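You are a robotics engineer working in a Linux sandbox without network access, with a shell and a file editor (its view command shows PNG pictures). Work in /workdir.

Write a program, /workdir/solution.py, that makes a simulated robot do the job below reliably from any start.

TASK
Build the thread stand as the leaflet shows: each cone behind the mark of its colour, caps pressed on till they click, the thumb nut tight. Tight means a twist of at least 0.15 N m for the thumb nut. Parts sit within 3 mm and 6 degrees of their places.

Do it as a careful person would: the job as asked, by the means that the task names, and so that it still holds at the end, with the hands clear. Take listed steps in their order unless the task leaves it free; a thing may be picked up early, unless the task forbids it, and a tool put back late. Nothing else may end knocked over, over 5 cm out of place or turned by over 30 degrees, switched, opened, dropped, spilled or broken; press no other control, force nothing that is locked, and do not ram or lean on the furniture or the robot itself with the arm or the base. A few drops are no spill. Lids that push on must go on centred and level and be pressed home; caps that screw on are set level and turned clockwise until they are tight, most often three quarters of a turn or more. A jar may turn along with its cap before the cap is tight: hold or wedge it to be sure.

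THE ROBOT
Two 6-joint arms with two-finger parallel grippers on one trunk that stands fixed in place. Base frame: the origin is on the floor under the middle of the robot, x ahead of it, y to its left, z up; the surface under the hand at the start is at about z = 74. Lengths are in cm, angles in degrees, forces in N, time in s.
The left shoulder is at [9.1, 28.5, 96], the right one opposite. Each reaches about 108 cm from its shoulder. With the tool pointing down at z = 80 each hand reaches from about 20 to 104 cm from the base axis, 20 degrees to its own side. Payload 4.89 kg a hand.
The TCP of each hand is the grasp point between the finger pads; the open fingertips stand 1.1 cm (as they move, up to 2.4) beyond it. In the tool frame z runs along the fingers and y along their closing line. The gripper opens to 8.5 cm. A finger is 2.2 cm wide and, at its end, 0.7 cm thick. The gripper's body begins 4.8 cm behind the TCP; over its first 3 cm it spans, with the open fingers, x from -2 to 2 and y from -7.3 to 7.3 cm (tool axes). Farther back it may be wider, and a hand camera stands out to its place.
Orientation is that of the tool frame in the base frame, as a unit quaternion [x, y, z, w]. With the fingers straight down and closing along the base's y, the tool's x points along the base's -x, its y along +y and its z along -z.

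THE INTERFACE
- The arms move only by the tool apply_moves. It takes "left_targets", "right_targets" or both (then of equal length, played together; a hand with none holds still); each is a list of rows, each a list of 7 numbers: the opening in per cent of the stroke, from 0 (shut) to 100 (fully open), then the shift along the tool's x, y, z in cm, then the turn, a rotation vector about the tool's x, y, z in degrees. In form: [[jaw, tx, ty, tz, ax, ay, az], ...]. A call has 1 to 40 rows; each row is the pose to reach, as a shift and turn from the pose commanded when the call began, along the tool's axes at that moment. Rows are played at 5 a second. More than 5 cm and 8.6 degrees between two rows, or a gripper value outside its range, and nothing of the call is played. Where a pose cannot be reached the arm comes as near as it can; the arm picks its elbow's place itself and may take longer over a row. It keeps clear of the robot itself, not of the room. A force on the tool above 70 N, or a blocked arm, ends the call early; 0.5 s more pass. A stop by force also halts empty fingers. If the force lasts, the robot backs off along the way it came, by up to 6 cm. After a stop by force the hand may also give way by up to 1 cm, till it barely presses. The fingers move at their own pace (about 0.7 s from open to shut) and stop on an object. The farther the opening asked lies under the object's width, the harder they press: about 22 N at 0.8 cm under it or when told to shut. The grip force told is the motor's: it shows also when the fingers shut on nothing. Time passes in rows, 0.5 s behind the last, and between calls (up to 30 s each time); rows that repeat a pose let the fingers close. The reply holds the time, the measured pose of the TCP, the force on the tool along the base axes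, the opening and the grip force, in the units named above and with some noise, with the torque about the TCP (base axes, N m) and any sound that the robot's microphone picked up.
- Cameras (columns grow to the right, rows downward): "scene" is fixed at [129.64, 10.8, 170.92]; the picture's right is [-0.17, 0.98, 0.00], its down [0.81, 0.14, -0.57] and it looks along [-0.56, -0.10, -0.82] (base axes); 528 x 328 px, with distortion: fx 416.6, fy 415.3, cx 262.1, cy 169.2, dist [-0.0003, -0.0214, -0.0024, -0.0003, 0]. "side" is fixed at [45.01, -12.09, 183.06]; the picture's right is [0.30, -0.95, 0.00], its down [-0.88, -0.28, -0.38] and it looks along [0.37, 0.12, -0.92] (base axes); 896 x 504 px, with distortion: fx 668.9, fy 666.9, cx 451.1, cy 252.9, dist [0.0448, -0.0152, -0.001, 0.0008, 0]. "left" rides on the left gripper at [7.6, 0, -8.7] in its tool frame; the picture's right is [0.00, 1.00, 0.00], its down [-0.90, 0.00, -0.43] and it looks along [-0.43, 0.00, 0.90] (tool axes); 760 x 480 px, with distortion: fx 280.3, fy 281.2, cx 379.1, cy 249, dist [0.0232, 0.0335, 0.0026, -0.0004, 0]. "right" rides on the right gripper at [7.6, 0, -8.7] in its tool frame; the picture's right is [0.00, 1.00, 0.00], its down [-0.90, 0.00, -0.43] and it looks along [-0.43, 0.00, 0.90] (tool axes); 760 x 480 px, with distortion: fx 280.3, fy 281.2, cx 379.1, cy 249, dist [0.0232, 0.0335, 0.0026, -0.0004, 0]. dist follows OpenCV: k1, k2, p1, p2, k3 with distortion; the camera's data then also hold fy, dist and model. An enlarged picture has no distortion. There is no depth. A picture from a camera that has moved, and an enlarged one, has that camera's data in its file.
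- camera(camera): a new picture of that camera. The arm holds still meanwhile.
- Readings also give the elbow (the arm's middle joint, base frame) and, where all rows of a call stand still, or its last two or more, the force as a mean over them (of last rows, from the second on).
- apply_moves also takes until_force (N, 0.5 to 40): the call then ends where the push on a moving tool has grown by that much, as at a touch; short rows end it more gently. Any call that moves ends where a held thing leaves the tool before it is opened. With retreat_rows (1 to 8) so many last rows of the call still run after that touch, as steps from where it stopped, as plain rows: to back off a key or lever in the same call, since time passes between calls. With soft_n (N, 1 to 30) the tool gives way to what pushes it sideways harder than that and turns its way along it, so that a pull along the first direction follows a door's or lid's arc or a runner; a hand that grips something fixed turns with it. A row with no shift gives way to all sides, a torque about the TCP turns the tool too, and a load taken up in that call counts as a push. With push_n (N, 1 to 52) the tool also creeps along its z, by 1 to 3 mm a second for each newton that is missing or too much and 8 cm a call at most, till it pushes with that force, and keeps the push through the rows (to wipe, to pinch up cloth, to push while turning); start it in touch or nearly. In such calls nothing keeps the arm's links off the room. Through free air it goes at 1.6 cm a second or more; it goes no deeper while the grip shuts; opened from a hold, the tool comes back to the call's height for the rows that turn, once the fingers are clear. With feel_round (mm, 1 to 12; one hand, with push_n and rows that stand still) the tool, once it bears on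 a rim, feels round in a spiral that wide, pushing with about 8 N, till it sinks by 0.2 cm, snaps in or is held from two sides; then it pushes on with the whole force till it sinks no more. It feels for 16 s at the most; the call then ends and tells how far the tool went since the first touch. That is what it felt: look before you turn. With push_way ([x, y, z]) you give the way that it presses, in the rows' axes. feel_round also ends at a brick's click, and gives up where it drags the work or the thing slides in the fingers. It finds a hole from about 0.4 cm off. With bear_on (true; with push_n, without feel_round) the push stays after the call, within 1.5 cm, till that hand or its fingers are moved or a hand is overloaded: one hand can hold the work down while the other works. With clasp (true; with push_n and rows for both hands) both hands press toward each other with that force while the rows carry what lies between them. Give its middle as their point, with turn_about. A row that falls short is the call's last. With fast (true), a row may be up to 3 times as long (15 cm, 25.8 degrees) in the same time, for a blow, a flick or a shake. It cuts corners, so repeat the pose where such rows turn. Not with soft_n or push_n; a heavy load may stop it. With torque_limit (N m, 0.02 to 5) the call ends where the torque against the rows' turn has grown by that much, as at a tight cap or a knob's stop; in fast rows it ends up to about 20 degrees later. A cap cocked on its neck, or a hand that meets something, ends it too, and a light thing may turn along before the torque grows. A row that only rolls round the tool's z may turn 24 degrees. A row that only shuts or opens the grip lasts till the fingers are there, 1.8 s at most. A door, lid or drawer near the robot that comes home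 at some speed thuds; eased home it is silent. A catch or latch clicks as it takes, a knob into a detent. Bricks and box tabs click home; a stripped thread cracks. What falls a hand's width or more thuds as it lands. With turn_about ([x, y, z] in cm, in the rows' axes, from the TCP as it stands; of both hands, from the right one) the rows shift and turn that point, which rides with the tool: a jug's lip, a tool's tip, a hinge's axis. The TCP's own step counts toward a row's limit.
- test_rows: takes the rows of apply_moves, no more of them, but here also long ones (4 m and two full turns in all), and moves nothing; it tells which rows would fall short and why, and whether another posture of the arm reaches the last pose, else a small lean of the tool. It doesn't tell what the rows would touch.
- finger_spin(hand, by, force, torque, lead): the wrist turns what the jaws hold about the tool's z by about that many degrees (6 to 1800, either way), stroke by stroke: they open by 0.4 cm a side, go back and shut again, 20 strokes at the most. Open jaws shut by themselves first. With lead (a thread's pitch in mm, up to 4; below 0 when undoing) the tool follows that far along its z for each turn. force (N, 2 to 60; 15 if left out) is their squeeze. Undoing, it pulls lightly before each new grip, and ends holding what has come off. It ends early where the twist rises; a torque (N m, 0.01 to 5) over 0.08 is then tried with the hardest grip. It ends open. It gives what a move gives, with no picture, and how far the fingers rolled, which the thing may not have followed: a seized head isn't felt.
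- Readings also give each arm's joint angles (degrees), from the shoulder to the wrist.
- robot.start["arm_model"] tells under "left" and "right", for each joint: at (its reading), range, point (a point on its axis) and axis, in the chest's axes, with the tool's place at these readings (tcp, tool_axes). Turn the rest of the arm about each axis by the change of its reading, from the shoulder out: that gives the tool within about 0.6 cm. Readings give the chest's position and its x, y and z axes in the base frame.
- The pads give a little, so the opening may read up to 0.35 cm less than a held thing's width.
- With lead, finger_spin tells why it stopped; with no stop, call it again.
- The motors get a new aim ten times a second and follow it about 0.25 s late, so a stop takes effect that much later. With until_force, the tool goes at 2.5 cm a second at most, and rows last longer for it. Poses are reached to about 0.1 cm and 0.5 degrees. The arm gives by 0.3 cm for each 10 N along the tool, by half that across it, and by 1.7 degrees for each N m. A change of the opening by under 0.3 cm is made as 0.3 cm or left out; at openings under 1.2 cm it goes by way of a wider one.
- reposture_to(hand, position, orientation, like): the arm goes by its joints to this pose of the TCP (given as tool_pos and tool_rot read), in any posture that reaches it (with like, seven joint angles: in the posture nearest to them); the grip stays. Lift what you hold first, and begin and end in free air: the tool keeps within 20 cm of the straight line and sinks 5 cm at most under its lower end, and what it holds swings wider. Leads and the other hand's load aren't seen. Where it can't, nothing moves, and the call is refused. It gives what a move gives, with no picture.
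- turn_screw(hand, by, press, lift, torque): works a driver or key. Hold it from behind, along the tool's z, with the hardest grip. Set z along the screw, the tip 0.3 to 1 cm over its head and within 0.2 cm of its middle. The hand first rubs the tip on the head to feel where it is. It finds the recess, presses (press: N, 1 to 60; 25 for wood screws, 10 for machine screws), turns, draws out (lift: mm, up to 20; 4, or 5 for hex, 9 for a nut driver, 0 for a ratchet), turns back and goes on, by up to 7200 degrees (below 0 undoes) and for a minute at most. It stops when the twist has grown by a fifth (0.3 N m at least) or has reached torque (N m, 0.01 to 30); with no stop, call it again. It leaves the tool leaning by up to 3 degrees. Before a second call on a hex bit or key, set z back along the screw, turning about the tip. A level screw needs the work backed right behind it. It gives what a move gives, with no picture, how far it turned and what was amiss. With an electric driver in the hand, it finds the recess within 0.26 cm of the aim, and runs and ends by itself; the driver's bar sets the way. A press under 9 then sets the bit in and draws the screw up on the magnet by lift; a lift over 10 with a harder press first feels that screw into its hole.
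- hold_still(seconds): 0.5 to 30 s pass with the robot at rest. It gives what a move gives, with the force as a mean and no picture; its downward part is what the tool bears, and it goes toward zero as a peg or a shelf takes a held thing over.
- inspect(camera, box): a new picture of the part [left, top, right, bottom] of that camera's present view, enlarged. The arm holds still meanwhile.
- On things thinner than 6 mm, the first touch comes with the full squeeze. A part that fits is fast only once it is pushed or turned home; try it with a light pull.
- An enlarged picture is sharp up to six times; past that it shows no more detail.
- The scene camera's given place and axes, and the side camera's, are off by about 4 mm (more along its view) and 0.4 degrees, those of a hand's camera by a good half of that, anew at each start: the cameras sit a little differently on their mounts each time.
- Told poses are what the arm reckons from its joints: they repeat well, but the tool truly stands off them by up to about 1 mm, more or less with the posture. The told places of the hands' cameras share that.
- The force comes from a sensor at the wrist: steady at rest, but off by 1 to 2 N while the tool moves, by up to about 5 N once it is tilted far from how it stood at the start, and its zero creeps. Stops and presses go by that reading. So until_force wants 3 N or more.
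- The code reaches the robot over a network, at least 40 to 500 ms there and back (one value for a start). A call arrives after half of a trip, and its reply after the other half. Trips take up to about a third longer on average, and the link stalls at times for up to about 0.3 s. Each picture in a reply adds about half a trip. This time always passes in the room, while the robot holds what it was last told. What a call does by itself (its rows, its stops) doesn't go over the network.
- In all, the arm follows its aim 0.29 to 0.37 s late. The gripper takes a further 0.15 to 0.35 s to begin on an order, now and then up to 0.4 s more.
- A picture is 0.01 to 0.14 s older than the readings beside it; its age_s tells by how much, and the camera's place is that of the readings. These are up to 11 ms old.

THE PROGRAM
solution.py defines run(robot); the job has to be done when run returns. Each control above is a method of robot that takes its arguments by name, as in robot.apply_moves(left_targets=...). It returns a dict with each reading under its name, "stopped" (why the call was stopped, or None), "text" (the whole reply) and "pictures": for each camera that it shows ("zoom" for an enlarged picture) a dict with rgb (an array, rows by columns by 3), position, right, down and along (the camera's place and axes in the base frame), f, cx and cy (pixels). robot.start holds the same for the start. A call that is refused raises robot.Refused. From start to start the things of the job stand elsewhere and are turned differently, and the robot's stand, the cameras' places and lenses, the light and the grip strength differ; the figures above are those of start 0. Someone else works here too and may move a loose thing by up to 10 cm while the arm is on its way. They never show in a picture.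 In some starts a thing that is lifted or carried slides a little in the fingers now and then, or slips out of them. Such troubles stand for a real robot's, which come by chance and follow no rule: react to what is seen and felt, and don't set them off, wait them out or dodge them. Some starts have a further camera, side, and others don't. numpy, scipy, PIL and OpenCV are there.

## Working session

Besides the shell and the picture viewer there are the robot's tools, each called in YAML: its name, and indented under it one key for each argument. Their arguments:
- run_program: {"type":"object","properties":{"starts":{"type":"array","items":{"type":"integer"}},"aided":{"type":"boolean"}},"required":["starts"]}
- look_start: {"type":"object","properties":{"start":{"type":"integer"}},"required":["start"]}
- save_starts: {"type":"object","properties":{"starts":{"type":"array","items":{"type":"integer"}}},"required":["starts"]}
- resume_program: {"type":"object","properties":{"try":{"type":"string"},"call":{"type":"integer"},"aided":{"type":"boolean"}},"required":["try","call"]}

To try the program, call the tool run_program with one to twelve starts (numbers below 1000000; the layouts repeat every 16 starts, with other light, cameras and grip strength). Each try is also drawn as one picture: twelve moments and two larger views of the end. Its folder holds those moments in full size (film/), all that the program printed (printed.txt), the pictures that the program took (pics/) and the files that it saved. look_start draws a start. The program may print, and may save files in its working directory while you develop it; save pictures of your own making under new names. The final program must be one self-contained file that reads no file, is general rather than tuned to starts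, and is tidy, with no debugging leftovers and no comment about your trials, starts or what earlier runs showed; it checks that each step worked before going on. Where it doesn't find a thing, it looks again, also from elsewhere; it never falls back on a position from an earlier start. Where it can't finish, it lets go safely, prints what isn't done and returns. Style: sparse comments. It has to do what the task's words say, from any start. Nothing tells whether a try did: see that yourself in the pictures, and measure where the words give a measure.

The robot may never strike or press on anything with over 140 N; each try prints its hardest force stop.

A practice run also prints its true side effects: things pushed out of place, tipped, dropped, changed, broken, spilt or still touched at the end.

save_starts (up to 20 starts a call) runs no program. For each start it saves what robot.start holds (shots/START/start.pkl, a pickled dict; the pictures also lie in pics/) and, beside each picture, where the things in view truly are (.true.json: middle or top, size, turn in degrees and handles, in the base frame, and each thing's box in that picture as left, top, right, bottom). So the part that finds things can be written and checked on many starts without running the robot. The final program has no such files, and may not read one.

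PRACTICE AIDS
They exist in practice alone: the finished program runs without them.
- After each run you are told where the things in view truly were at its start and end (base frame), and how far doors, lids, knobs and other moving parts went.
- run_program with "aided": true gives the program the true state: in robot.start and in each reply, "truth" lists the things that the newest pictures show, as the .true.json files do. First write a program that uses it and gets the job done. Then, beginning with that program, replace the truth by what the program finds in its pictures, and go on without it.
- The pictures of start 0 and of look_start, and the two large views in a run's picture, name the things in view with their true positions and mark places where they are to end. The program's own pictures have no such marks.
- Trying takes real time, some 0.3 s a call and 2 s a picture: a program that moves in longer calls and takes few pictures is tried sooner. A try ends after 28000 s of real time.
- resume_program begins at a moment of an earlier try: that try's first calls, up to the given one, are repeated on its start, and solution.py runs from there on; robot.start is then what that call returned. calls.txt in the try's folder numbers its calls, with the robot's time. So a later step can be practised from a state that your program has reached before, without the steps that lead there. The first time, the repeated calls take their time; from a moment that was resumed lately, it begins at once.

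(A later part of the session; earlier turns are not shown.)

run_program:
  starts: [348,349,350,351,352,353,354,355,356,357,358,359]

```text
start 348: the program ran to its end; ended at 1173 s after 576 calls; force stops 0; side effects: none; picture: runs/036_start348/film.png
truly, at the start (base frame, cm): thread stand base middle [92.8, -5.6, 79.1], turned -89.0 degrees; cone cup middle [75.1, 18.5, 75.1], turned -93.0 degrees; cone holder middle [75.5, 26.4, 75.9], turned -93.0 degrees; yellow overlocker cone middle [94.2, -32.8, 77.9], turned -85.0 degrees; cone cup middle [85.1, 25.9, 75.1], turned -93.0 degrees; cone holder middle [84.7, 18.0, 75.9], turned -93.0 degrees; red overlocker cone middle [94.3, 17.6, 77.9], turned -93.0 degrees; cone cup middle [75.1, -34.4, 75.1], turned -85.0 degrees; cone holder middle [84.6, -33.6, 75.9], turned -85.0 degrees; green overlocker cone middle [95.5, -48.5, 77.9], turned -85.0 degrees; cone cup middle [85.3, -41.5, 75.1], turned -85.0 degrees; cone holder middle [75.7, -42.3, 75.9], turned -85.0 degrees; blue overlocker cone middle [95.0, 33.4, 77.9], turned -93.0 degrees; square mast middle [71.9, -7.9, 75.0], turned 41.0 degrees; thread guide middle [77.5, -7.8, 75.1], turned 93.0 degrees; cone cap middle [85.5, 33.8, 75.4], turned -93.0 degrees
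truly, at the end (base frame, cm): thread stand base middle [92.8, -5.6, 79.1], turned -89.0 degrees; cone cup middle [91.1, -1.7, 76.2], turned -89.0 degrees; cone holder middle [91.0, 6.1, 77.4], turned -106.0 degrees; yellow overlocker cone middle [90.9, 6.1, 79.4], turned -61.0 degrees; cone cup middle [91.0, 6.1, 76.2], turned -102.0 degrees; cone holder middle [91.0, -1.7, 77.4], turned -109.0 degrees; red overlocker cone middle [91.0, -1.6, 79.4], turned -101.0 degrees; cone cup middle [91.2, -9.5, 76.2], turned -65.0 degrees; cone holder middle [91.2, -9.5, 77.4], turned -74.0 degrees; green overlocker cone middle [91.1, -9.5, 79.4], turned -57.0 degrees; cone cup middle [91.4, -17.3, 76.2], turned -45.0 degrees; cone holder middle [91.3, -17.3, 77.4], turned -61.0 degrees; blue overlocker cone middle [91.3, -17.3, 79.4], turned -124.0 degrees; square mast middle [97.0, -5.5, 85.3], turned 1.0 degrees; thread guide middle [93.6, -5.5, 93.1], turned -90.0 degrees; cone cap middle [90.9, 6.1, 83.9], turned -110.0 degrees
The thread stand is built.

start 349: the program ran to its end; ended at 1089 s after 537 calls; force stops 0; side effects: none; picture: runs/036_start349/film.png
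truly, at the start (base frame, cm): thread stand base middle [87.5, 4.0, 79.1], turned -90.0 degrees; cone cup middle [68.8, 28.9, 75.1], turned -91.0 degrees; cone holder middle [69.0, 36.8, 75.9], turned -91.0 degrees; yellow overlocker cone middle [89.3, -23.1, 77.9], turned -94.0 degrees; cone cup middle [78.6, 36.6, 75.1], turned -91.0 degrees; cone holder middle [78.4, 28.7, 75.9], turned -91.0 degrees; red overlocker cone middle [88.0, 28.5, 77.9], turned -91.0 degrees; cone cup middle [70.2, -21.7, 75.1], turned -94.0 degrees; cone holder middle [79.7, -22.4, 75.9], turned -94.0 degrees; green overlocker cone middle [88.1, -38.9, 77.9], turned -94.0 degrees; cone cup middle [79.2, -30.3, 75.1], turned -94.0 degrees; cone holder middle [69.6, -29.6, 75.9], turned -94.0 degrees; blue overlocker cone middle [88.4, 44.3, 77.9], turned -91.0 degrees; square mast middle [67.0, 1.7, 75.0], turned 38.0 degrees; thread guide middle [72.6, 1.5, 75.1], turned 89.0 degrees; cone cap middle [78.8, 44.5, 75.4], turned -91.0 degrees
truly, at the end (base frame, cm): thread stand base middle [87.5, 4.0, 79.1], turned -90.0 degrees; cone cup middle [85.8, 7.9, 76.2], turned -96.0 degrees; cone holder middle [85.8, 15.6, 77.4], turned -108.0 degrees; yellow overlocker cone middle [85.7, 15.6, 79.4], turned -70.0 degrees; cone cup middle [85.8, 15.7, 76.2], turned -103.0 degrees; cone holder middle [85.8, 7.8, 77.4], turned -107.0 degrees; red overlocker cone middle [85.9, 7.8, 79.4], turned -107.0 degrees; cone cup middle [85.9, 0.0, 76.2], turned -82.0 degrees; cone holder middle [85.8, 0.1, 77.4], turned -82.0 degrees; green overlocker cone middle [85.9, 0.1, 79.4], turned -70.0 degrees; cone cup middle [85.9, -7.7, 76.2], turned -78.0 degrees; cone holder middle [85.8, -7.8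, 77.4], turned -78.0 degrees; blue overlocker cone middle [85.9, -7.8, 79.4], turned -123.0 degrees; square mast middle [91.7, 4.0, 85.3], turned 1.0 degrees; thread guide middle [88.4, 4.0, 93.2], turned -90.0 degrees; cone cap middle [85.8, 15.7, 83.9], turned -115.0 degrees
The thread stand is built.

start 350: the program ran to its end; ended at 1202 s after 556 calls; force stops 0; side effects: none; picture: runs/036_start350/film.png
truly, at the start (base frame, cm): thread stand base middle [89.0, -6.0, 79.1], turned -90.0 degrees; cone cup middle [69.9, 20.9, 75.1], turned -95.0 degrees; cone holder middle [70.6, 28.8, 75.9], turned -95.0 degrees; yellow overlocker cone middle [87.9, -30.3, 77.9], turned -86.0 degrees; cone cup middle [80.1, 28.0, 75.1], turned -95.0 degrees; cone holder middle [79.4, 20.1, 75.9], turned -95.0 degrees; red overlocker cone middle [89.0, 19.3, 77.9], turned -95.0 degrees; cone cup middle [68.7, -31.7, 75.1], turned -86.0 degrees; cone holder middle [78.3, -31.0, 75.9], turned -86.0 degrees; green overlocker cone middle [89.1, -46.0, 77.9], turned -86.0 degrees; cone cup middle [78.9, -38.9, 75.1], turned -86.0 degrees; cone holder middle [69.3, -39.6, 75.9], turned -86.0 degrees; blue overlocker cone middle [90.4, 35.0, 77.9], turned -95.0 degrees; square mast middle [66.6, -5.5, 75.0], turned 44.0 degrees; thread guide middle [72.3, -5.2, 75.1], turned 95.0 degrees; cone cap middle [80.8, 35.9, 75.4], turned -95.0 degrees
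truly, at the end (base frame, cm): thread stand base middle [89.0, -6.0, 79.1], turned -90.0 degrees; cone cup middle [87.3, -2.1, 76.2], turned -95.0 degrees; cone holder middle [87.3, 5.7, 77.4], turned -107.0 degrees; yellow overlocker cone middle [87.3, 5.7, 79.4], turned -62.0 degrees; cone cup middle [87.3, 5.6, 76.2], turned -103.0 degrees; cone holder middle [87.3, -2.2, 77.4], turned -107.0 degrees; red overlocker cone middle [87.2, -2.2, 79.4], turned -104.0 degrees; cone cup middle [87.3, -9.9, 76.2], turned -70.0 degrees; cone holder middle [87.3, -9.9, 77.4], turned -74.0 degrees; green overlocker cone middle [87.3, -9.9, 79.4], turned -57.0 degrees; cone cup middle [87.2, -17.7, 76.2], turned -43.0 degrees; cone holder middle [87.2, -17.7, 77.4], turned -70.0 degrees; blue overlocker cone middle [87.2, -17.7, 79.4], turned -130.0 degrees; square mast middle [93.1, -6.0, 85.3], turned 0.0 degrees; thread guide middle [89.7, -5.9, 93.1], turned -92.0 degrees; cone cap middle [87.3, 5.7, 83.9], turned -112.0 degrees
The thread stand is built.

start 351: the program ran to its end; ended at 1151 s after 555 calls; force stops 0; side effects: none; picture: runs/036_start351/film.png
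truly, at the start (base frame, cm): thread stand base middle [87.8, -1.1, 79.1], turned -91.0 degrees; cone cup middle [69.9, 25.2, 75.1], turned -89.0 degrees; cone holder middle [69.8, 33.1, 75.9], turned -89.0 degrees; yellow overlocker cone middle [89.7, -23.8, 77.9], turned -86.0 degrees; cone cup middle [79.4, 33.2, 75.1], turned -89.0 degrees; cone holder middle [79.5, 25.3, 75.9], turned -89.0 degrees; red overlocker cone middle [89.1, 25.5, 77.9], turned -89.0 degrees; cone cup middle [70.6, -25.0, 75.1], turned -86.0 degrees; cone holder middle [80.2, -24.4, 75.9], turned -86.0 degrees; green overlocker cone middle [90.8, -39.5, 77.9], turned -86.0 degrees; cone cup middle [80.7, -32.3, 75.1], turned -86.0 degrees; cone holder middle [71.1, -32.9, 75.9], turned -86.0 degrees; blue overlocker cone middle [88.9, 41.3, 77.9], turned -89.0 degrees; square mast middle [65.8, 1.2, 75.0], turned 41.0 degrees; thread guide middle [71.4, 1.3, 75.1], turned 93.0 degrees; cone cap middle [79.3, 41.1, 75.4], turned -89.0 degrees
truly, at the end (base frame, cm): thread stand base middle [87.9, -1.1, 79.1], turned -91.0 degrees; cone cup middle [86.3, 2.8, 76.2], turned -94.0 degrees; cone holder middle [86.4, 10.7, 77.4], turned -101.0 degrees; yellow overlocker cone middle [86.5, 10.7, 79.4], turned -63.0 degrees; cone cup middle [86.4, 10.6, 76.2], turned -98.0 degrees; cone holder middle [86.3, 2.8, 77.4], turned -105.0 degrees; red overlocker cone middle [86.4, 2.8, 79.4], turned -102.0 degrees; cone cup middle [86.2, -4.9, 76.2], turned -74.0 degrees; cone holder middle [86.1, -4.9, 77.4], turned -74.0 degrees; green overlocker cone middle [86.1, -4.9, 79.4], turned -66.0 degrees; cone cup middle [86.0, -12.7, 76.2], turned -64.0 degrees; cone holder middle [86.0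, -12.7, 77.4], turned -74.0 degrees; blue overlocker cone middle [86.1, -12.8, 79.4], turned -125.0 degrees; square mast middle [92.0, -1.2, 85.3], turned -1.0 degrees; thread guide middle [88.7, -1.0, 93.1], turned -92.0 degrees; cone cap middle [86.4, 10.6, 83.9], turned -109.0 degrees
The thread stand is built.

start 352: the program ran to its end; ended at 1455 s after 599 calls; force stops 0; side effects: none; picture: runs/036_start352/film.png
truly, at the start (base frame, cm): thread stand base middle [90.4, -6.1, 79.1], turned -91.0 degrees; cone cup middle [71.2, 19.0, 75.1], turned -82.0 degrees; cone holder middle [70.2, 26.8, 75.9], turned -82.0 degrees; yellow overlocker cone middle [89.3, -32.5, 77.9], turned -93.0 degrees; cone cup middle [79.7, 28.0, 75.1], turned -82.0 degrees; cone holder middle [80.7, 20.2, 75.9], turned -82.0 degrees; red overlocker cone middle [90.2, 21.5, 77.9], turned -82.0 degrees; cone cup middle [70.1, -31.4, 75.1], turned -93.0 degrees; cone holder middle [79.7, -32.0, 75.9], turned -93.0 degrees; green overlocker cone middle [88.3, -48.3, 77.9], turned -93.0 degrees; cone cup middle [79.2, -39.8, 75.1], turned -93.0 degrees; cone holder middle [69.6, -39.3, 75.9], turned -93.0 degrees; blue overlocker cone middle [88.2, 37.1, 77.9], turned -82.0 degrees; square mast middle [66.0, -7.1, 75.0], turned 44.0 degrees; thread guide middle [71.7, -6.8, 75.1], turned 95.0 degrees; cone cap middle [78.6, 35.9, 75.4], turned -82.0 degrees
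truly, at the end (base frame, cm): thread stand base middle [90.4, -6.1, 79.1], turned -91.0 degrees; cone cup middle [88.7, -10.0, 76.2], turned -34.0 degrees; cone holder middle [88.9, 5.6, 77.4], turned -101.0 degrees; yellow overlocker cone middle [88.9, 5.6, 79.4], turned -57.0 degrees; cone cup middle [88.8, 5.6, 76.2], turned -95.0 degrees; cone holder middle [88.8, -2.2, 77.4], turned -93.0 degrees; red overlocker cone middle [88.8, -2.2, 79.4], turned -100.0 degrees; cone cup middle [88.7, -2.2, 76.2], turned -69.0 degrees; cone holder middle [88.7, -10.0, 77.4], turned -79.0 degrees; green overlocker cone middle [88.7, -10.0, 79.4], turned -69.0 degrees; cone cup middle [88.5, -17.8, 76.2], turned -78.0 degrees; cone holder middle [88.6, -17.8, 77.4], turned -80.0 degrees; blue overlocker cone middle [88.6, -17.8, 79.4], turned -118.0 degrees; square mast middle [94.5, -6.1, 85.3], turned -1.0 degrees; thread guide middle [91.1, -6.0, 93.1], turned -92.0 degrees; cone cap middle [88.8, 5.6, 83.9], turned -105.0 degrees
Trying again: the right arm was stopped: stopped in row 6 (right hand): the held thing left the tool; the commanded pose is now the measured one.
The thread stand is built.

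start 353: the program ran to its end; ended at 1477 s after 712 calls; force stops 0; side effects: none; picture: runs/036_start353/film.png
truly, at the start (base frame, cm): thread stand base middle [87.8, -5.4, 79.1], turned -91.0 degrees; cone cup middle [71.4, 16.6, 75.1], turned -90.0 degrees; cone holder middle [71.4, 24.5, 75.9], turned -90.0 degrees; yellow overlocker cone middle [88.9, -29.2, 77.9], turned -92.0 degrees; cone cup middle [81.0, 24.5, 75.1], turned -90.0 degrees; cone holder middle [81.0, 16.6, 75.9], turned -90.0 degrees; red overlocker cone middle [90.6, 16.6, 77.9], turned -90.0 degrees; cone cup middle [69.7, -28.6, 75.1], turned -92.0 degrees; cone holder middle [79.3, -28.9, 75.9], turned -92.0 degrees; green overlocker cone middle [88.4, -45.0, 77.9], turned -92.0 degrees; cone cup middle [79.1, -36.8, 75.1], turned -92.0 degrees; cone holder middle [69.5, -36.5, 75.9], turned -92.0 degrees; blue overlocker cone middle [90.6, 32.4, 77.9], turned -90.0 degrees; square mast middle [67.9, -5.9, 75.0], turned 38.0 degrees; thread guide middle [73.5, -6.0, 75.1], turned 90.0 degrees; cone cap middle [81.0, 32.4, 75.4], turned -90.0 degrees
truly, at the end (base frame, cm): thread stand base middle [87.7, -5.4, 79.1], turned -91.0 degrees; cone cup middle [86.0, -1.5, 76.2], turned -87.0 degrees; cone holder middle [86.2, 6.3, 77.4], turned -103.0 degrees; yellow overlocker cone middle [86.2, 6.2, 79.4], turned -68.0 degrees; cone cup middle [86.1, 6.3, 76.2], turned -103.0 degrees; cone holder middle [86.1, -1.5, 77.4], turned -100.0 degrees; red overlocker cone middle [86.1, -1.5, 79.4], turned -102.0 degrees; cone cup middle [85.9, -9.3, 76.2], turned -79.0 degrees; cone holder middle [86.0, -9.3, 77.4], turned -75.0 degrees; green overlocker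 cone middle [86.0, -9.3, 79.4], turned -63.0 degrees; cone cup middle [85.8, -17.1, 76.2], turned -80.0 degrees; cone holder middle [85.8, -17.1, 77.4], turned -77.0 degrees; blue overlocker cone middle [85.9, -17.1, 79.4], turned -123.0 degrees; square mast middle [91.8, -5.5, 85.3], turned -1.0 degrees; thread guide middle [88.4, -5.3, 93.1], turned -93.0 degrees; cone cap middle [86.1, 6.3, 83.9], turned -106.0 degrees
Stopped: the nut does not get down tight. Not done: tightening the thumb nut.

start 354: the program ran to its end; ended at 1103 s after 531 calls; force stops 0; side effects: none; picture: runs/036_start354/film.png
truly, at the start (base frame, cm): thread stand base middle [87.8, -16.2, 79.1], turned -89.0 degrees; cone cup middle [70.0, 7.9, 75.1], turned -87.0 degrees; cone holder middle [69.6, 15.8, 75.9], turned -87.0 degrees; yellow overlocker cone middle [89.8, -42.3, 77.9], turned -99.0 degrees; cone cup middle [79.2, 16.3, 75.1], turned -87.0 degrees; cone holder middle [79.6, 8.4, 75.9], turned -87.0 degrees; red overlocker cone middle [89.2, 8.9, 77.9], turned -87.0 degrees; cone cup middle [70.8, -39.3, 75.1], turned -99.0 degrees; cone holder middle [80.3, -40.8, 75.9], turned -99.0 degrees; green overlocker cone middle [87.3, -57.9, 77.9], turned -99.0 degrees; cone cup middle [79.1, -48.6, 75.1], turned -99.0 degrees; cone holder middle [69.6, -47.1, 75.9], turned -99.0 degrees; blue overlocker cone middle [88.4, 24.6, 77.9], turned -87.0 degrees; square mast middle [66.8, -15.5, 75.0], turned 41.0 degrees; thread guide middle [72.5, -15.5, 75.1], turned 92.0 degrees; cone cap middle [78.8, 24.2, 75.4], turned -87.0 degrees
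truly, at the end (base frame, cm): thread stand base middle [87.9, -16.2, 79.1], turned -89.0 degrees; cone cup middle [86.1, -12.4, 76.2], turned -76.0 degrees; cone holder middle [85.9, -4.5, 77.4], turned -99.0 degrees; yellow overlocker cone middle [85.9, -4.6, 79.4], turned -75.0 degrees; cone cup middle [86.0, -4.6, 76.2], turned -99.0 degrees; cone holder middle [86.1, -12.4, 77.4], turned -99.0 degrees; red overlocker cone middle [86.1, -12.4, 79.4], turned -87.0 degrees; cone cup middle [86.3, -20.1, 76.2], turned -83.0 degrees; cone holder middle [86.2, -20.2, 77.4], turned -83.0 degrees; green overlocker cone middle [86.2, -20.2, 79.4], turned -67.0 degrees; cone cup middle [86.4, -28.0, 76.2], turned -84.0 degrees; cone holder middle [86.4, -28.0, 77.4], turned -84.0 degrees; blue overlocker cone middle [86.5, -28.0, 79.4], turned -124.0 degrees; square mast middle [92.0, -16.2, 85.3], turned 1.0 degrees; thread guide middle [88.6, -16.2, 93.1], turned -90.0 degrees; cone cap middle [85.9, -4.6, 83.9], turned -109.0 degrees
The thread stand is built.

start 355: the program ran to its end; ended at 1138 s after 582 calls; force stops 0; side effects: none; picture: runs/036_start355/film.png
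truly, at the start (base frame, cm): thread stand base middle [92.8, -11.7, 79.1], turned -93.0 degrees; cone cup middle [74.5, 15.5, 75.1], turned -92.0 degrees; cone holder middle [74.8, 23.4, 75.9], turned -92.0 degrees; yellow overlocker cone middle [95.5, -36.9, 77.9], turned -88.0 degrees; cone cup middle [84.4, 23.1, 75.1], turned -92.0 degrees; cone holder middle [84.1, 15.2, 75.9], turned -92.0 degrees; red overlocker cone middle [93.7, 15.0, 77.9], turned -92.0 degrees; cone cup middle [76.3, -37.5, 75.1], turned -88.0 degrees; cone holder middle [85.9, -37.2, 75.9], turned -88.0 degrees; green overlocker cone middle [95.9, -52.7, 77.9], turned -88.0 degrees; cone cup middle [86.1, -45.1, 75.1], turned -88.0 degrees; cone holder middle [76.5, -45.4, 75.9], turned -88.0 degrees; blue overlocker cone middle [94.2, 30.8, 77.9], turned -92.0 degrees; square mast middle [71.1, -13.4, 75.0], turned 37.0 degrees; thread guide middle [76.7, -13.7, 75.1], turned 89.0 degrees; cone cap middle [84.6, 31.0, 75.4], turned -92.0 degrees
truly, at the end (base frame, cm): thread stand base middle [92.9, -11.7, 79.1], turned -93.0 degrees; cone cup middle [91.7, 0.1, 76.2], turned -100.0 degrees; cone holder middle [91.7, 0.1, 77.4], turned -107.0 degrees; yellow overlocker cone middle [91.7, 0.2, 79.4], turned -65.0 degrees; cone cup middle [91.0, -15.6, 76.2], turned -111.0 degrees; cone holder middle [91.3, -7.7, 77.4], turned -110.0 degrees; red overlocker cone middle [91.2, -7.7, 79.4], turned -107.0 degrees; cone cup middle [91.3, -7.7, 76.2], turned -65.0 degrees; cone holder middle [90.9, -15.5, 77.4], turned -72.0 degrees; green overlocker cone middle [90.9, -15.4, 79.4], turned -61.0 degrees; cone cup middle [90.6, -23.3, 76.2], turned -44.0 degrees; cone holder middle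 [90.6, -23.3, 77.4], turned -73.0 degrees; blue overlocker cone middle [90.6, -23.2, 79.4], turned -127.0 degrees; square mast middle [97.0, -11.9, 85.3], turned -2.0 degrees; thread guide middle [93.6, -11.7, 93.1], turned -94.0 degrees; cone cap middle [91.7, 0.1, 83.9], turned -111.0 degrees
The thread stand is built.

start 356: the program ran to its end; ended at 1291 s after 575 calls; force stops 0; side effects: none; picture: runs/036_start356/film.png
truly, at the start (base frame, cm): thread stand base middle [89.1, -0.7, 79.1], turned -94.0 degrees; cone cup middle [69.9, 26.7, 75.1], turned -97.0 degrees; cone holder middle [70.8, 34.6, 75.9], turned -97.0 degrees; yellow overlocker cone middle [88.4, -27.5, 77.9], turned -94.0 degrees; cone cup middle [80.3, 33.5, 75.1], turned -97.0 degrees; cone holder middle [79.4, 25.6, 75.9], turned -97.0 degrees; red overlocker cone middle [89.0, 24.5, 77.9], turned -97.0 degrees; cone cup middle [69.3, -26.1, 75.1], turned -94.0 degrees; cone holder middle [78.9, -26.8, 75.9], turned -94.0 degrees; green overlocker cone middle [87.3, -43.3, 77.9], turned -94.0 degrees; cone cup middle [78.3, -34.7, 75.1], turned -94.0 degrees; cone holder middle [68.7, -34.0, 75.9], turned -94.0 degrees; blue overlocker cone middle [90.8, 40.2, 77.9], turned -97.0 degrees; square mast middle [67.0, -0.7, 75.0], turned 42.0 degrees; thread guide middle [72.7, -0.5, 75.1], turned 94.0 degrees; cone cap middle [81.2, 41.3, 75.4], turned -97.0 degrees
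truly, at the end (base frame, cm): thread stand base middle [89.1, -0.7, 79.1], turned -94.0 degrees; cone cup middle [88.3, 11.1, 76.2], turned -108.0 degrees; cone holder middle [88.3, 11.1, 77.4], turned -109.0 degrees; yellow overlocker cone middle [88.3, 11.1, 79.4], turned -74.0 degrees; cone cup middle [87.7, 3.3, 76.2], turned -140.0 degrees; cone holder middle [87.7, 3.3, 77.4], turned -116.0 degrees; red overlocker cone middle [87.6, 3.3, 79.4], turned -108.0 degrees; cone cup middle [87.1, -4.4, 76.2], turned -81.0 degrees; cone holder middle [87.1, -4.4, 77.4], turned -82.0 degrees; green overlocker cone middle [87.1, -4.4, 79.4], turned -74.0 degrees; cone cup middle [86.5, -12.2, 76.2], turned -81.0 degrees; cone holder middle [86.5, -12.2, 77.4], turned -78.0 degrees; blue overlocker cone middle [86.4, -12.2, 79.4], turned -132.0 degrees; square mast middle [93.3, -1.0, 85.3], turned -3.0 degrees; thread guide middle [90.0, -0.7, 93.2], turned -95.0 degrees; cone cap middle [88.3, 11.1, 83.9], turned -116.0 degrees
The thread stand is built.

start 357: the program ran to its end; ended at 1142 s after 604 calls; force stops 0; side effects: none; picture: runs/036_start357/film.png
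truly, at the start (base frame, cm): thread stand base middle [89.3, -1.4, 79.1], turned -85.0 degrees; cone cup middle [68.8, 26.3, 75.1], turned -98.0 degrees; cone holder middle [69.9, 34.1, 75.9], turned -98.0 degrees; yellow overlocker cone middle [89.1, -25.6, 77.9], turned -92.0 degrees; cone cup middle [79.4, 32.7, 75.1], turned -98.0 degrees; cone holder middle [78.3, 24.9, 75.9], turned -98.0 degrees; red overlocker cone middle [87.8, 23.5, 77.9], turned -98.0 degrees; cone cup middle [69.9, -24.8, 75.1], turned -92.0 degrees; cone holder middle [79.5, -25.2, 75.9], turned -92.0 degrees; green overlocker cone middle [88.5, -41.3, 77.9], turned -92.0 degrees; cone cup middle [79.2, -33.1, 75.1], turned -92.0 degrees; cone holder middle [69.6, -32.7, 75.9], turned -92.0 degrees; blue overlocker cone middle [90.1, 39.1, 77.9], turned -98.0 degrees; square mast middle [67.6, 0.4, 75.0], turned 38.0 degrees; thread guide middle [73.3, 0.1, 75.1], turned 89.0 degrees; cone cap middle [80.6, 40.5, 75.4], turned -98.0 degrees
truly, at the end (base frame, cm): thread stand base middle [89.3, -1.4, 79.1], turned -85.0 degrees; cone cup middle [86.6, 10.1, 76.2], turned -106.0 degrees; cone holder middle [86.6, 10.1, 77.4], turned -101.0 degrees; yellow overlocker cone middle [86.5, 10.1, 79.4], turned -71.0 degrees; cone cup middle [87.3, 2.3, 76.2], turned -130.0 degrees; cone holder middle [87.2, 2.4, 77.4], turned -113.0 degrees; red overlocker cone middle [87.2, 2.3, 79.4], turned -106.0 degrees; cone cup middle [87.9, -5.4, 76.2], turned -71.0 degrees; cone holder middle [87.9, -5.4, 77.4], turned -76.0 degrees; green overlocker cone middle [87.9, -5.4, 79.4], turned -64.0 degrees; cone cup middle [88.6, -13.2, 76.2], turned -79.0 degrees; cone holder middle [88.6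, -13.2, 77.4], turned -78.0 degrees; blue overlocker cone middle [88.6, -13.1, 79.4], turned -127.0 degrees; square mast middle [93.4, -0.9, 85.3], turned 5.0 degrees; thread guide middle [90.0, -1.1, 93.1], turned -87.0 degrees; cone cap middle [86.5, 10.1, 83.9], turned -115.0 degrees
Trying again: the right arm was stopped: stopped in row 5 (right hand): the held thing left the tool; the commanded pose is now the measured one.
The thread stand is built.

start 358: the program ran to its end; ended at 1156 s after 576 calls; force stops 0; side effects: none; picture: runs/036_start358/film.png
truly, at the start (base frame, cm): thread stand base middle [87.6, -6.4, 79.1], turned -91.0 degrees; cone cup middle [69.2, 20.6, 75.1], turned -94.0 degrees; cone holder middle [69.8, 28.5, 75.9], turned -94.0 degrees; yellow overlocker cone middle [88.9, -29.7, 77.9], turned -94.0 degrees; cone cup middle [79.4, 27.8, 75.1], turned -94.0 degrees; cone holder middle [78.8, 19.9, 75.9], turned -94.0 degrees; red overlocker cone middle [88.4, 19.1, 77.9], turned -94.0 degrees; cone cup middle [69.8, -28.5, 75.1], turned -94.0 degrees; cone holder middle [79.3, -29.1, 75.9], turned -94.0 degrees; green overlocker cone middle [87.9, -45.5, 77.9], turned -94.0 degrees; cone cup middle [78.8, -37.0, 75.1], turned -94.0 degrees; cone holder middle [69.3, -36.4, 75.9], turned -94.0 degrees; blue overlocker cone middle [89.6, 34.9, 77.9], turned -94.0 degrees; square mast middle [65.9, -4.3, 75.0], turned 34.0 degrees; thread guide middle [71.5, -5.0, 75.1], turned 85.0 degrees; cone cap middle [80.0, 35.6, 75.4], turned -94.0 degrees
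truly, at the end (base frame, cm): thread stand base middle [87.6, -6.4, 79.1], turned -91.0 degrees; cone cup middle [86.0, -2.5, 76.2], turned -95.0 degrees; cone holder middle [86.0, 5.3, 77.4], turned -105.0 degrees; yellow overlocker cone middle [86.1, 5.4, 79.4], turned -70.0 degrees; cone cup middle [86.1, 5.3, 76.2], turned -104.0 degrees; cone holder middle [86.0, -2.5, 77.4], turned -107.0 degrees; red overlocker cone middle [86.0, -2.5, 79.4], turned -107.0 degrees; cone cup middle [85.9, -10.3, 76.2], turned -82.0 degrees; cone holder middle [85.8, -10.3, 77.4], turned -77.0 degrees; green overlocker cone middle [85.8, -10.3, 79.4], turned -66.0 degrees; cone cup middle [85.7, -18.1, 76.2], turned -80.0 degrees; cone holder middle [85.7, -18.1, 77.4], turned -81.0 degrees; blue overlocker cone middle [85.7, -18.1, 79.4], turned -130.0 degrees; square mast middle [91.7, -6.5, 85.3], turned -1.0 degrees; thread guide middle [88.3, -6.5, 93.1], turned -92.0 degrees; cone cap middle [86.0, 5.3, 83.9], turned -113.0 degrees
The thread stand is built.

start 359: the program ran to its end; ended at 1236 s after 616 calls; force stops 0; side effects: none; picture: runs/036_start359/film.png
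truly, at the start (base frame, cm): thread stand base middle [90.0, -11.5, 79.1], turned -90.0 degrees; cone cup middle [68.5, 13.2, 75.1], turned -87.0 degrees; cone holder middle [68.1, 21.1, 75.9], turned -87.0 degrees; yellow overlocker cone middle [87.6, -35.2, 77.9], turned -87.0 degrees; cone cup middle [77.7, 21.6, 75.1], turned -87.0 degrees; cone holder middle [78.1, 13.7, 75.9], turned -87.0 degrees; red overlocker cone middle [87.7, 14.2, 77.9], turned -87.0 degrees; cone cup middle [68.5, -36.2, 75.1], turned -87.0 degrees; cone holder middle [78.0, -35.7, 75.9], turned -87.0 degrees; green overlocker cone middle [88.5, -51.0, 77.9], turned -87.0 degrees; cone cup middle [78.5, -43.6, 75.1], turned -87.0 degrees; cone holder middle [68.9, -44.1, 75.9], turned -87.0 degrees; blue overlocker cone middle [86.9, 29.9, 77.9], turned -87.0 degrees; square mast middle [65.9, -11.8, 75.0], turned 44.0 degrees; thread guide middle [71.5, -11.4, 75.1], turned 95.0 degrees; cone cap middle [77.3, 29.5, 75.4], turned -87.0 degrees
truly, at the end (base frame, cm): thread stand base middle [90.0, -11.5, 79.1], turned -89.0 degrees; cone cup middle [88.3, -7.6, 76.2], turned -79.0 degrees; cone holder middle [88.3, 0.2, 77.4], turned -101.0 degrees; yellow overlocker cone middle [88.3, 0.2, 79.4], turned -63.0 degrees; cone cup middle [88.2, 0.2, 76.2], turned -99.0 degrees; cone holder middle [88.3, -7.6, 77.4], turned -99.0 degrees; red overlocker cone middle [88.3, -7.6, 79.4], turned -92.0 degrees; cone cup middle [88.4, -15.4, 76.2], turned -71.0 degrees; cone holder middle [88.4, -15.4, 77.4], turned -72.0 degrees; green overlocker cone middle [88.4, -15.4, 79.4], turned -55.0 degrees; cone cup middle [88.5, -23.2, 76.2], turned -43.0 degrees; cone holder middle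 [88.4, -23.2, 77.4], turned -76.0 degrees; blue overlocker cone middle [88.5, -23.3, 79.4], turned -128.0 degrees; square mast middle [94.1, -11.5, 85.3], turned 1.0 degrees; thread guide middle [90.8, -11.4, 93.1], turned -91.0 degrees; cone cap middle [88.2, 0.2, 83.9], turned -108.0 degrees
The thread stand is built.
```

```bash
cd /workdir && tail -230 runs/036_start353/calls.txt | awk '{printf "%s:%s:%s ", $1,$2,substr($4,1,4)} END{print ""}'; ls runs/036_start353/pics | grep png | tail -14; ls runs/036_start353/film; cat mp.py; cat endm.py; cat build.sh; cat log_tail.py
```

```text
483:997.8:appl 484:999.0:hold 485:999.9:appl 486:1001.2:hold 487:1002.2:appl 488:1003.3:hold 489:1004.2:appl 490:1005.4:hold 491:1006.3:appl 492:1007.5:hold 493:1008.4:appl 494:1009.5:hold 495:1010.7:appl 496:1011.8:hold 497:1013.6:appl 498:1014.7:hold 499:1017.9:appl 500:1019.6:appl 501:1023.2:appl 502:1024.3:hold 503:1025.9:appl 504:1027.0:hold 505:1030.8:appl 506:1032.6:appl 507:1037.5:appl 508:1038.7:hold 509:1040.2:appl 510:1041.3:hold 511:1045.7:appl 512:1047.5:appl 513:1052.2:appl 514:1053.3:hold 515:1054.9:appl 516:1056.0:hold 517:1060.2:appl 518:1062.0:appl 519:1066.6:appl 520:1067.7:hold 521:1069.2:appl 522:1070.3:hold 523:1074.5:appl 524:1076.8:appl 525:1080.9:appl 526:1082.0:hold 527:1083.5:appl 528:1084.7:hold 529:1088.5:appl 530:1090.1:appl 531:1093.6:appl 532:1094.7:hold 533:1096.3:appl 534:1097.4:hold 535:1100.4:appl 536:1102.3:appl 537:1108.6:appl 538:1109.7:hold 539:1111.9:appl 540:1113.0:hold 541:1117.0:appl 542:1118.6:appl 543:1122.1:appl 544:1123.4:hold 545:1125.0:appl 546:1126.1:hold 547:1128.7:appl 548:1130.2:appl 549:1133.3:appl 550:1134.4:hold 551:1136.0:appl 552:1137.1:hold 553:1139.9:appl 554:1141.7:appl 555:1144.8:appl 556:1145.9:hold 557:1147.5:appl 558:1148.6:hold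 559:1151.1:appl 560:1152.9:appl 561:1156.0:appl 562:1157.1:hold 563:1158.7:appl 564:1159.8:hold 565:1162.6:appl 566:1164.4:appl 567:1167.5:appl 568:1168.6:hold 569:1170.2:appl 570:1171.2:hold 571:1174.0:appl 572:1175.6:appl 573:1179.1:appl 574:1180.2:hold 575:1181.8:appl 576:1182.9:hold 577:1185.7:appl 578:1187.5:appl 579:1190.6:appl 580:1191.7:hold 581:1193.5:appl 582:1194.6:hold 583:1197.4:appl 584:1199.6:appl 585:1202.8:appl 586:1203.9:hold 587:1206.0:appl 588:1207.1:hold 589:1209.9:appl 590:1211.5:appl 591:1215.0:appl 592:1216.3:hold 593:1217.8:appl 594:1219.0:hold 595:1221.7:appl 596:1223.3:appl 597:1226.9:appl 598:1228.0:hold 599:1229.6:appl 600:1230.7:hold 601:1233.5:appl 602:1235.3:appl 603:1238.9:appl 604:1240.0:hold 605:1242.3:appl 606:1243.4:hold 607:1246.2:appl 608:1248.0:appl 609:1251.2:appl 610:1252.3:hold 611:1254.1:appl 612:1255.2:hold 613:1258.0:appl 614:1259.8:appl 615:1263.0:appl 616:1264.1:hold 617:1265.7:appl 618:1266.8:hold 619:1269.6:appl 620:1271.3:appl 621:1275.4:appl 622:1276.5:hold 623:1278.1:appl 624:1279.2:hold 625:1282.0:appl 626:1283.5:appl 627:1287.6:appl 628:1288.7:hold 629:1290.3:appl 630:1291.4:hold 631:1294.2:appl 632:1295.7:appl 633:1299.8:appl 634:1300.9:hold 635:1302.5:appl 636:1303.6:hold 637:1306.3:appl 638:1308.2:appl 639:1312.2:appl 640:1313.3:hold 641:1314.9:appl 642:1316.0:hold 643:1318.8:appl 644:1320.5:appl 645:1324.6:appl 646:1325.7:hold 647:1327.2:appl 648:1328.4:hold 649:1331.2:appl 650:1332.8:appl 651:1336.5:appl 652:1337.6:hold 653:1339.2:appl 654:1340.3:hold 655:1343.2:appl 656:1344.8:appl 657:1348.9:appl 658:1350.0:hold 659:1351.6:appl 660:1352.7:hold 661:1355.7:appl 662:1357.4:appl 663:1361.6:appl 664:1362.7:hold 665:1364.3:appl 666:1365.4:hold 667:1368.5:appl 668:1370.7:appl 669:1374.8:appl 670:1376.0:hold 671:1377.5:appl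 672:1378.7:hold 673:1381.6:appl 674:1383.4:appl 675:1387.2:appl 676:1388.3:hold 677:1390.4:appl 678:1391.5:hold 679:1394.5:appl 680:1396.7:appl 681:1402.5:appl 682:1403.7:hold 683:1405.9:appl 684:1407.0:hold 685:1410.8:appl 686:1413.2:appl 687:1418.8:appl 688:1419.9:hold 689:1422.4:appl 690:1423.5:hold 691:1427.5:appl 692:1429.7:appl 693:1433.5:appl 694:1434.6:hold 695:1436.4:appl 696:1437.5:hold 697:1440.5:appl 698:1442.3:appl 699:1447.9:appl 700:1449.0:hold 701:1451.4:appl 702:1452.5:hold 703:1456.5:appl 704:1458.0:appl 705:1463.7:appl 706:1464.8:hold 707:1467.1:appl 708:1468.2:hold 709:1469.7:appl 710:1470.9:appl 711:1476.3:appl 712:1477.4:appl 
364_zoom.png
373_zoom.png
375_zoom.png
380_zoom.png
388_right.png
390_right.png
391_zoom.png
402_zoom.png
406_zoom.png
415_zoom.png
425_zoom.png
429_zoom.png
435_zoom.png
436_left.png
00_0s.png
01_53s.png
02_92s.png
03_149s.png
04_245s.png
05_346s.png
06_535s.png
07_695s.png
08_857s.png
09_1055s.png
10_1234s.png
11_1477s.png
import sys,glob,cv2,numpy as np
run=sys.argv[1]; ks=sys.argv[2:]
ims=[]
for k in ks:
    f=glob.glob(f'runs/{run}/pics/{int(k):03d}_*.png')[0]
    im=cv2.resize(cv2.imread(f),(400,253)); cv2.putText(im,k,(4,20),0,0.7,(0,255,255),2); ims.append(im)
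while len(ims)%4: ims.append(np.zeros_like(ims[0]))
cv2.imwrite('o.png',np.vstack([np.hstack(ims[i:i+4]) for i in range(0,len(ims),4)]))
import sys,glob,cv2,numpy as np
run=sys.argv[1]
ims=[]
for d in sorted(glob.glob(f'runs/{run}_start*')):
    f=sorted(glob.glob(d+'/pics/*_zoom.png'))[-1]
    im=cv2.resize(cv2.imread(f),(400,253)); cv2.putText(im,d[-3:]+' '+f[-12:-9],(4,20),0,0.7,(0,255,255),2); ims.append(im)
while len(ims)%4: ims.append(np.zeros_like(ims[0]))
cv2.imwrite('o.png',np.vstack([np.hstack(ims[i:i+4]) for i in range(0,len(ims),4)]))
ims=[]
for d in sorted(glob.glob(f'runs/{run}_start*')):
    f=sorted(glob.glob(d+'/film/*.png'))[-1]
    im=cv2.imread(f); im=cv2.resize(im,(640,400)); cv2.putText(im,d[-3:],(4,20),0,0.7,(0,255,255),2); ims.append(im)
while len(ims)%3: ims.append(np.zeros_like(ims[0]))
cv2.imwrite('o2.png',np.vstack([np.hstack(ims[i:i+3]) for i in range(0,len(ims),3)]))
#!/bin/bash
# usage: build.sh [dev tail files]
cd /workdir; cat src/[0-9]*.py "$@" > solution.py; python3 -m py_compile solution.py


import pickle as _pk
_LOG=open('log.txt','w'); _PICS=[]
np.set_printoptions(precision=2,suppress=True,linewidth=200)
def note(*a):
    a=[np.round(x,0) if isinstance(x,tuple) else x for x in a]
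    _LOG.write(' '.join(('%.2f'%x if isinstance(x,float) else str(x)) for x in a)+'\n'); _LOG.flush()
_read=Arm.read
def _rd(self,reply):
    _read(self,reply)
    import sys as _s
    f=_s._getframe(1); names=[]
    while f and len(names)<4:
        if f.f_code.co_name not in ('send','follow'): names.append(f.f_code.co_name)
        f=f.f_back
    extra=[l[:160] for l in reply['text'].split('\n') if not l.startswith(('left_','right_','chest','clock','left joints','right joints'))]
    extra=[('TOUCH' if 'changed by as much' in l else l) for l in extra]
    note('  .',reply['clock'],self.side[0],'<'.join(names[:3]),self.pos,np.round(angles(self.axes),1),'g',self.gap,'F',np.round(self.force,1),'T',reply[self.side+'_wrist_torque'][2],'q7',reply[self.side+'_joint angles'][6],*extra)
Arm.read=_rd
_look=Arm.look
def _lk(self,*a,**k):
    import sys as _s
    v=_look(self,*a,**k)
    who=_s._getframe(1).f_code.co_name; who=_s._getframe(2).f_code.co_name if who=='look_at' else who
    note('  PIC',len(_PICS),self.side,who)
    _PICS.append(dict(who=who,side=self.side,pos=self.pos,axes=self.axes,gap=self.gap,mount=self.mount.copy(),pic=v.picture,held=self.held and Part(self.held.kind,self.held.origin.copy(),self.held.axes.copy(),self.held.colour)))
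    T=self.robot.last.get('truth'); _PICS[-1]['truth']=T; _PICS[-1]['call']=self.robot.n
    if T and self.held:
        T=T['things'] if isinstance(T,dict) else T
        h=self.held; ax=self.axes@h.axes
        c=self.point(h.origin)+ax@({'mast':[0,0,9.85],'guide':[-2.35,0,.7]}.get(h.kind) or [0,0,SHAPES[h.kind].height/2])
        t=min(T,key=lambda t:np.linalg.norm(np.array(t['centre'])-c))
        note('TRUE',h.kind,t['name'].split()[-1],(np.array(t['centre'])-c)@yawed(angles(self.axes)[0]),t['tilt'],'believed tilt',float(np.degrees(np.arccos(min(1,ax[2,2])))))
    return v
Arm.look=_lk
_vi=View.__init__
def _v(self,picture,*a,**k):
    _vi(self,picture,*a,**k); self.picture=picture
View.__init__=_v
def dump():
    out=[]
    for p in _PICS:
        q=dict(p); q['pic']={k:(v if k!='rgb' else cv2.imencode('.jpg',v,[1,95])[1]) for k,v in p['pic'].items()}
        if q['held'] is not None and not isinstance(q['held'],(tuple,np.ndarray)): q['held']=dict(vars(q['held']))
        out.append(q)
    _pk.dump(out,open('views.pkl','wb'))
class Counted:
    def __init__(s,r,n=0): s.r=r; s.n=n; s.start=r.start; s.Refused=r.Refused
    def __getattr__(s,k):
        f=getattr(s.r,k)
        def g(**kw):
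            s.n+=1; s.last=f(**kw); return s.last
        return g
def _plain(o):
    if isinstance(o,Part): return ('__part',o.kind,o.origin,o.axes,o.colour)
    if isinstance(o,list): return [_plain(x) for x in o]
    return o
def _rich(o):
    if isinstance(o,tuple) and len(o) and isinstance(o[0],str) and o[0]=='__part': return Part(*o[1:])
    if isinstance(o,list): return [_rich(x) for x in o]
    return o
def checkpoint(job,name):
    st={k:_plain(v) for k,v in vars(job).items() if k not in('robot','arms','left','right')}
    arms=[{k:_plain(v) for k,v in vars(a).items() if k not in('robot','reply')} for a in job.arms]
    for a in arms: a['lens']=dict(a['lens'],rgb=None)
    _pk.dump((st,arms,job.robot.n),open(f'ck_{name}.pkl','wb')); note('CHECKPOINT',name,job.robot.n)
def restore(robot,blob,cls):
    import base64
    st,arms,n=_pk.loads(base64.b64decode(blob)); robot=Counted(robot,n)
    job=cls.__new__(cls); vars(job).update({k:_rich(v) for k,v in st.items()}); job.robot=robot; job.arms=[]
    for d in arms:
        a=Arm.__new__(Arm); vars(a).update({k:_rich(v) for k,v in d.items()}); a.robot=robot; a.lens['rgb']=np.zeros((480,760,3),np.uint8); job.arms.append(a)
    job.arms=job.left,job.right=tuple(job.arms)
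    return job
def guarded(f):
    def run(robot):
        import traceback
        try: f(robot)
        except Exception: print(traceback.format_exc()[-700:]); note(traceback.format_exc())
        dump()
    return run
```

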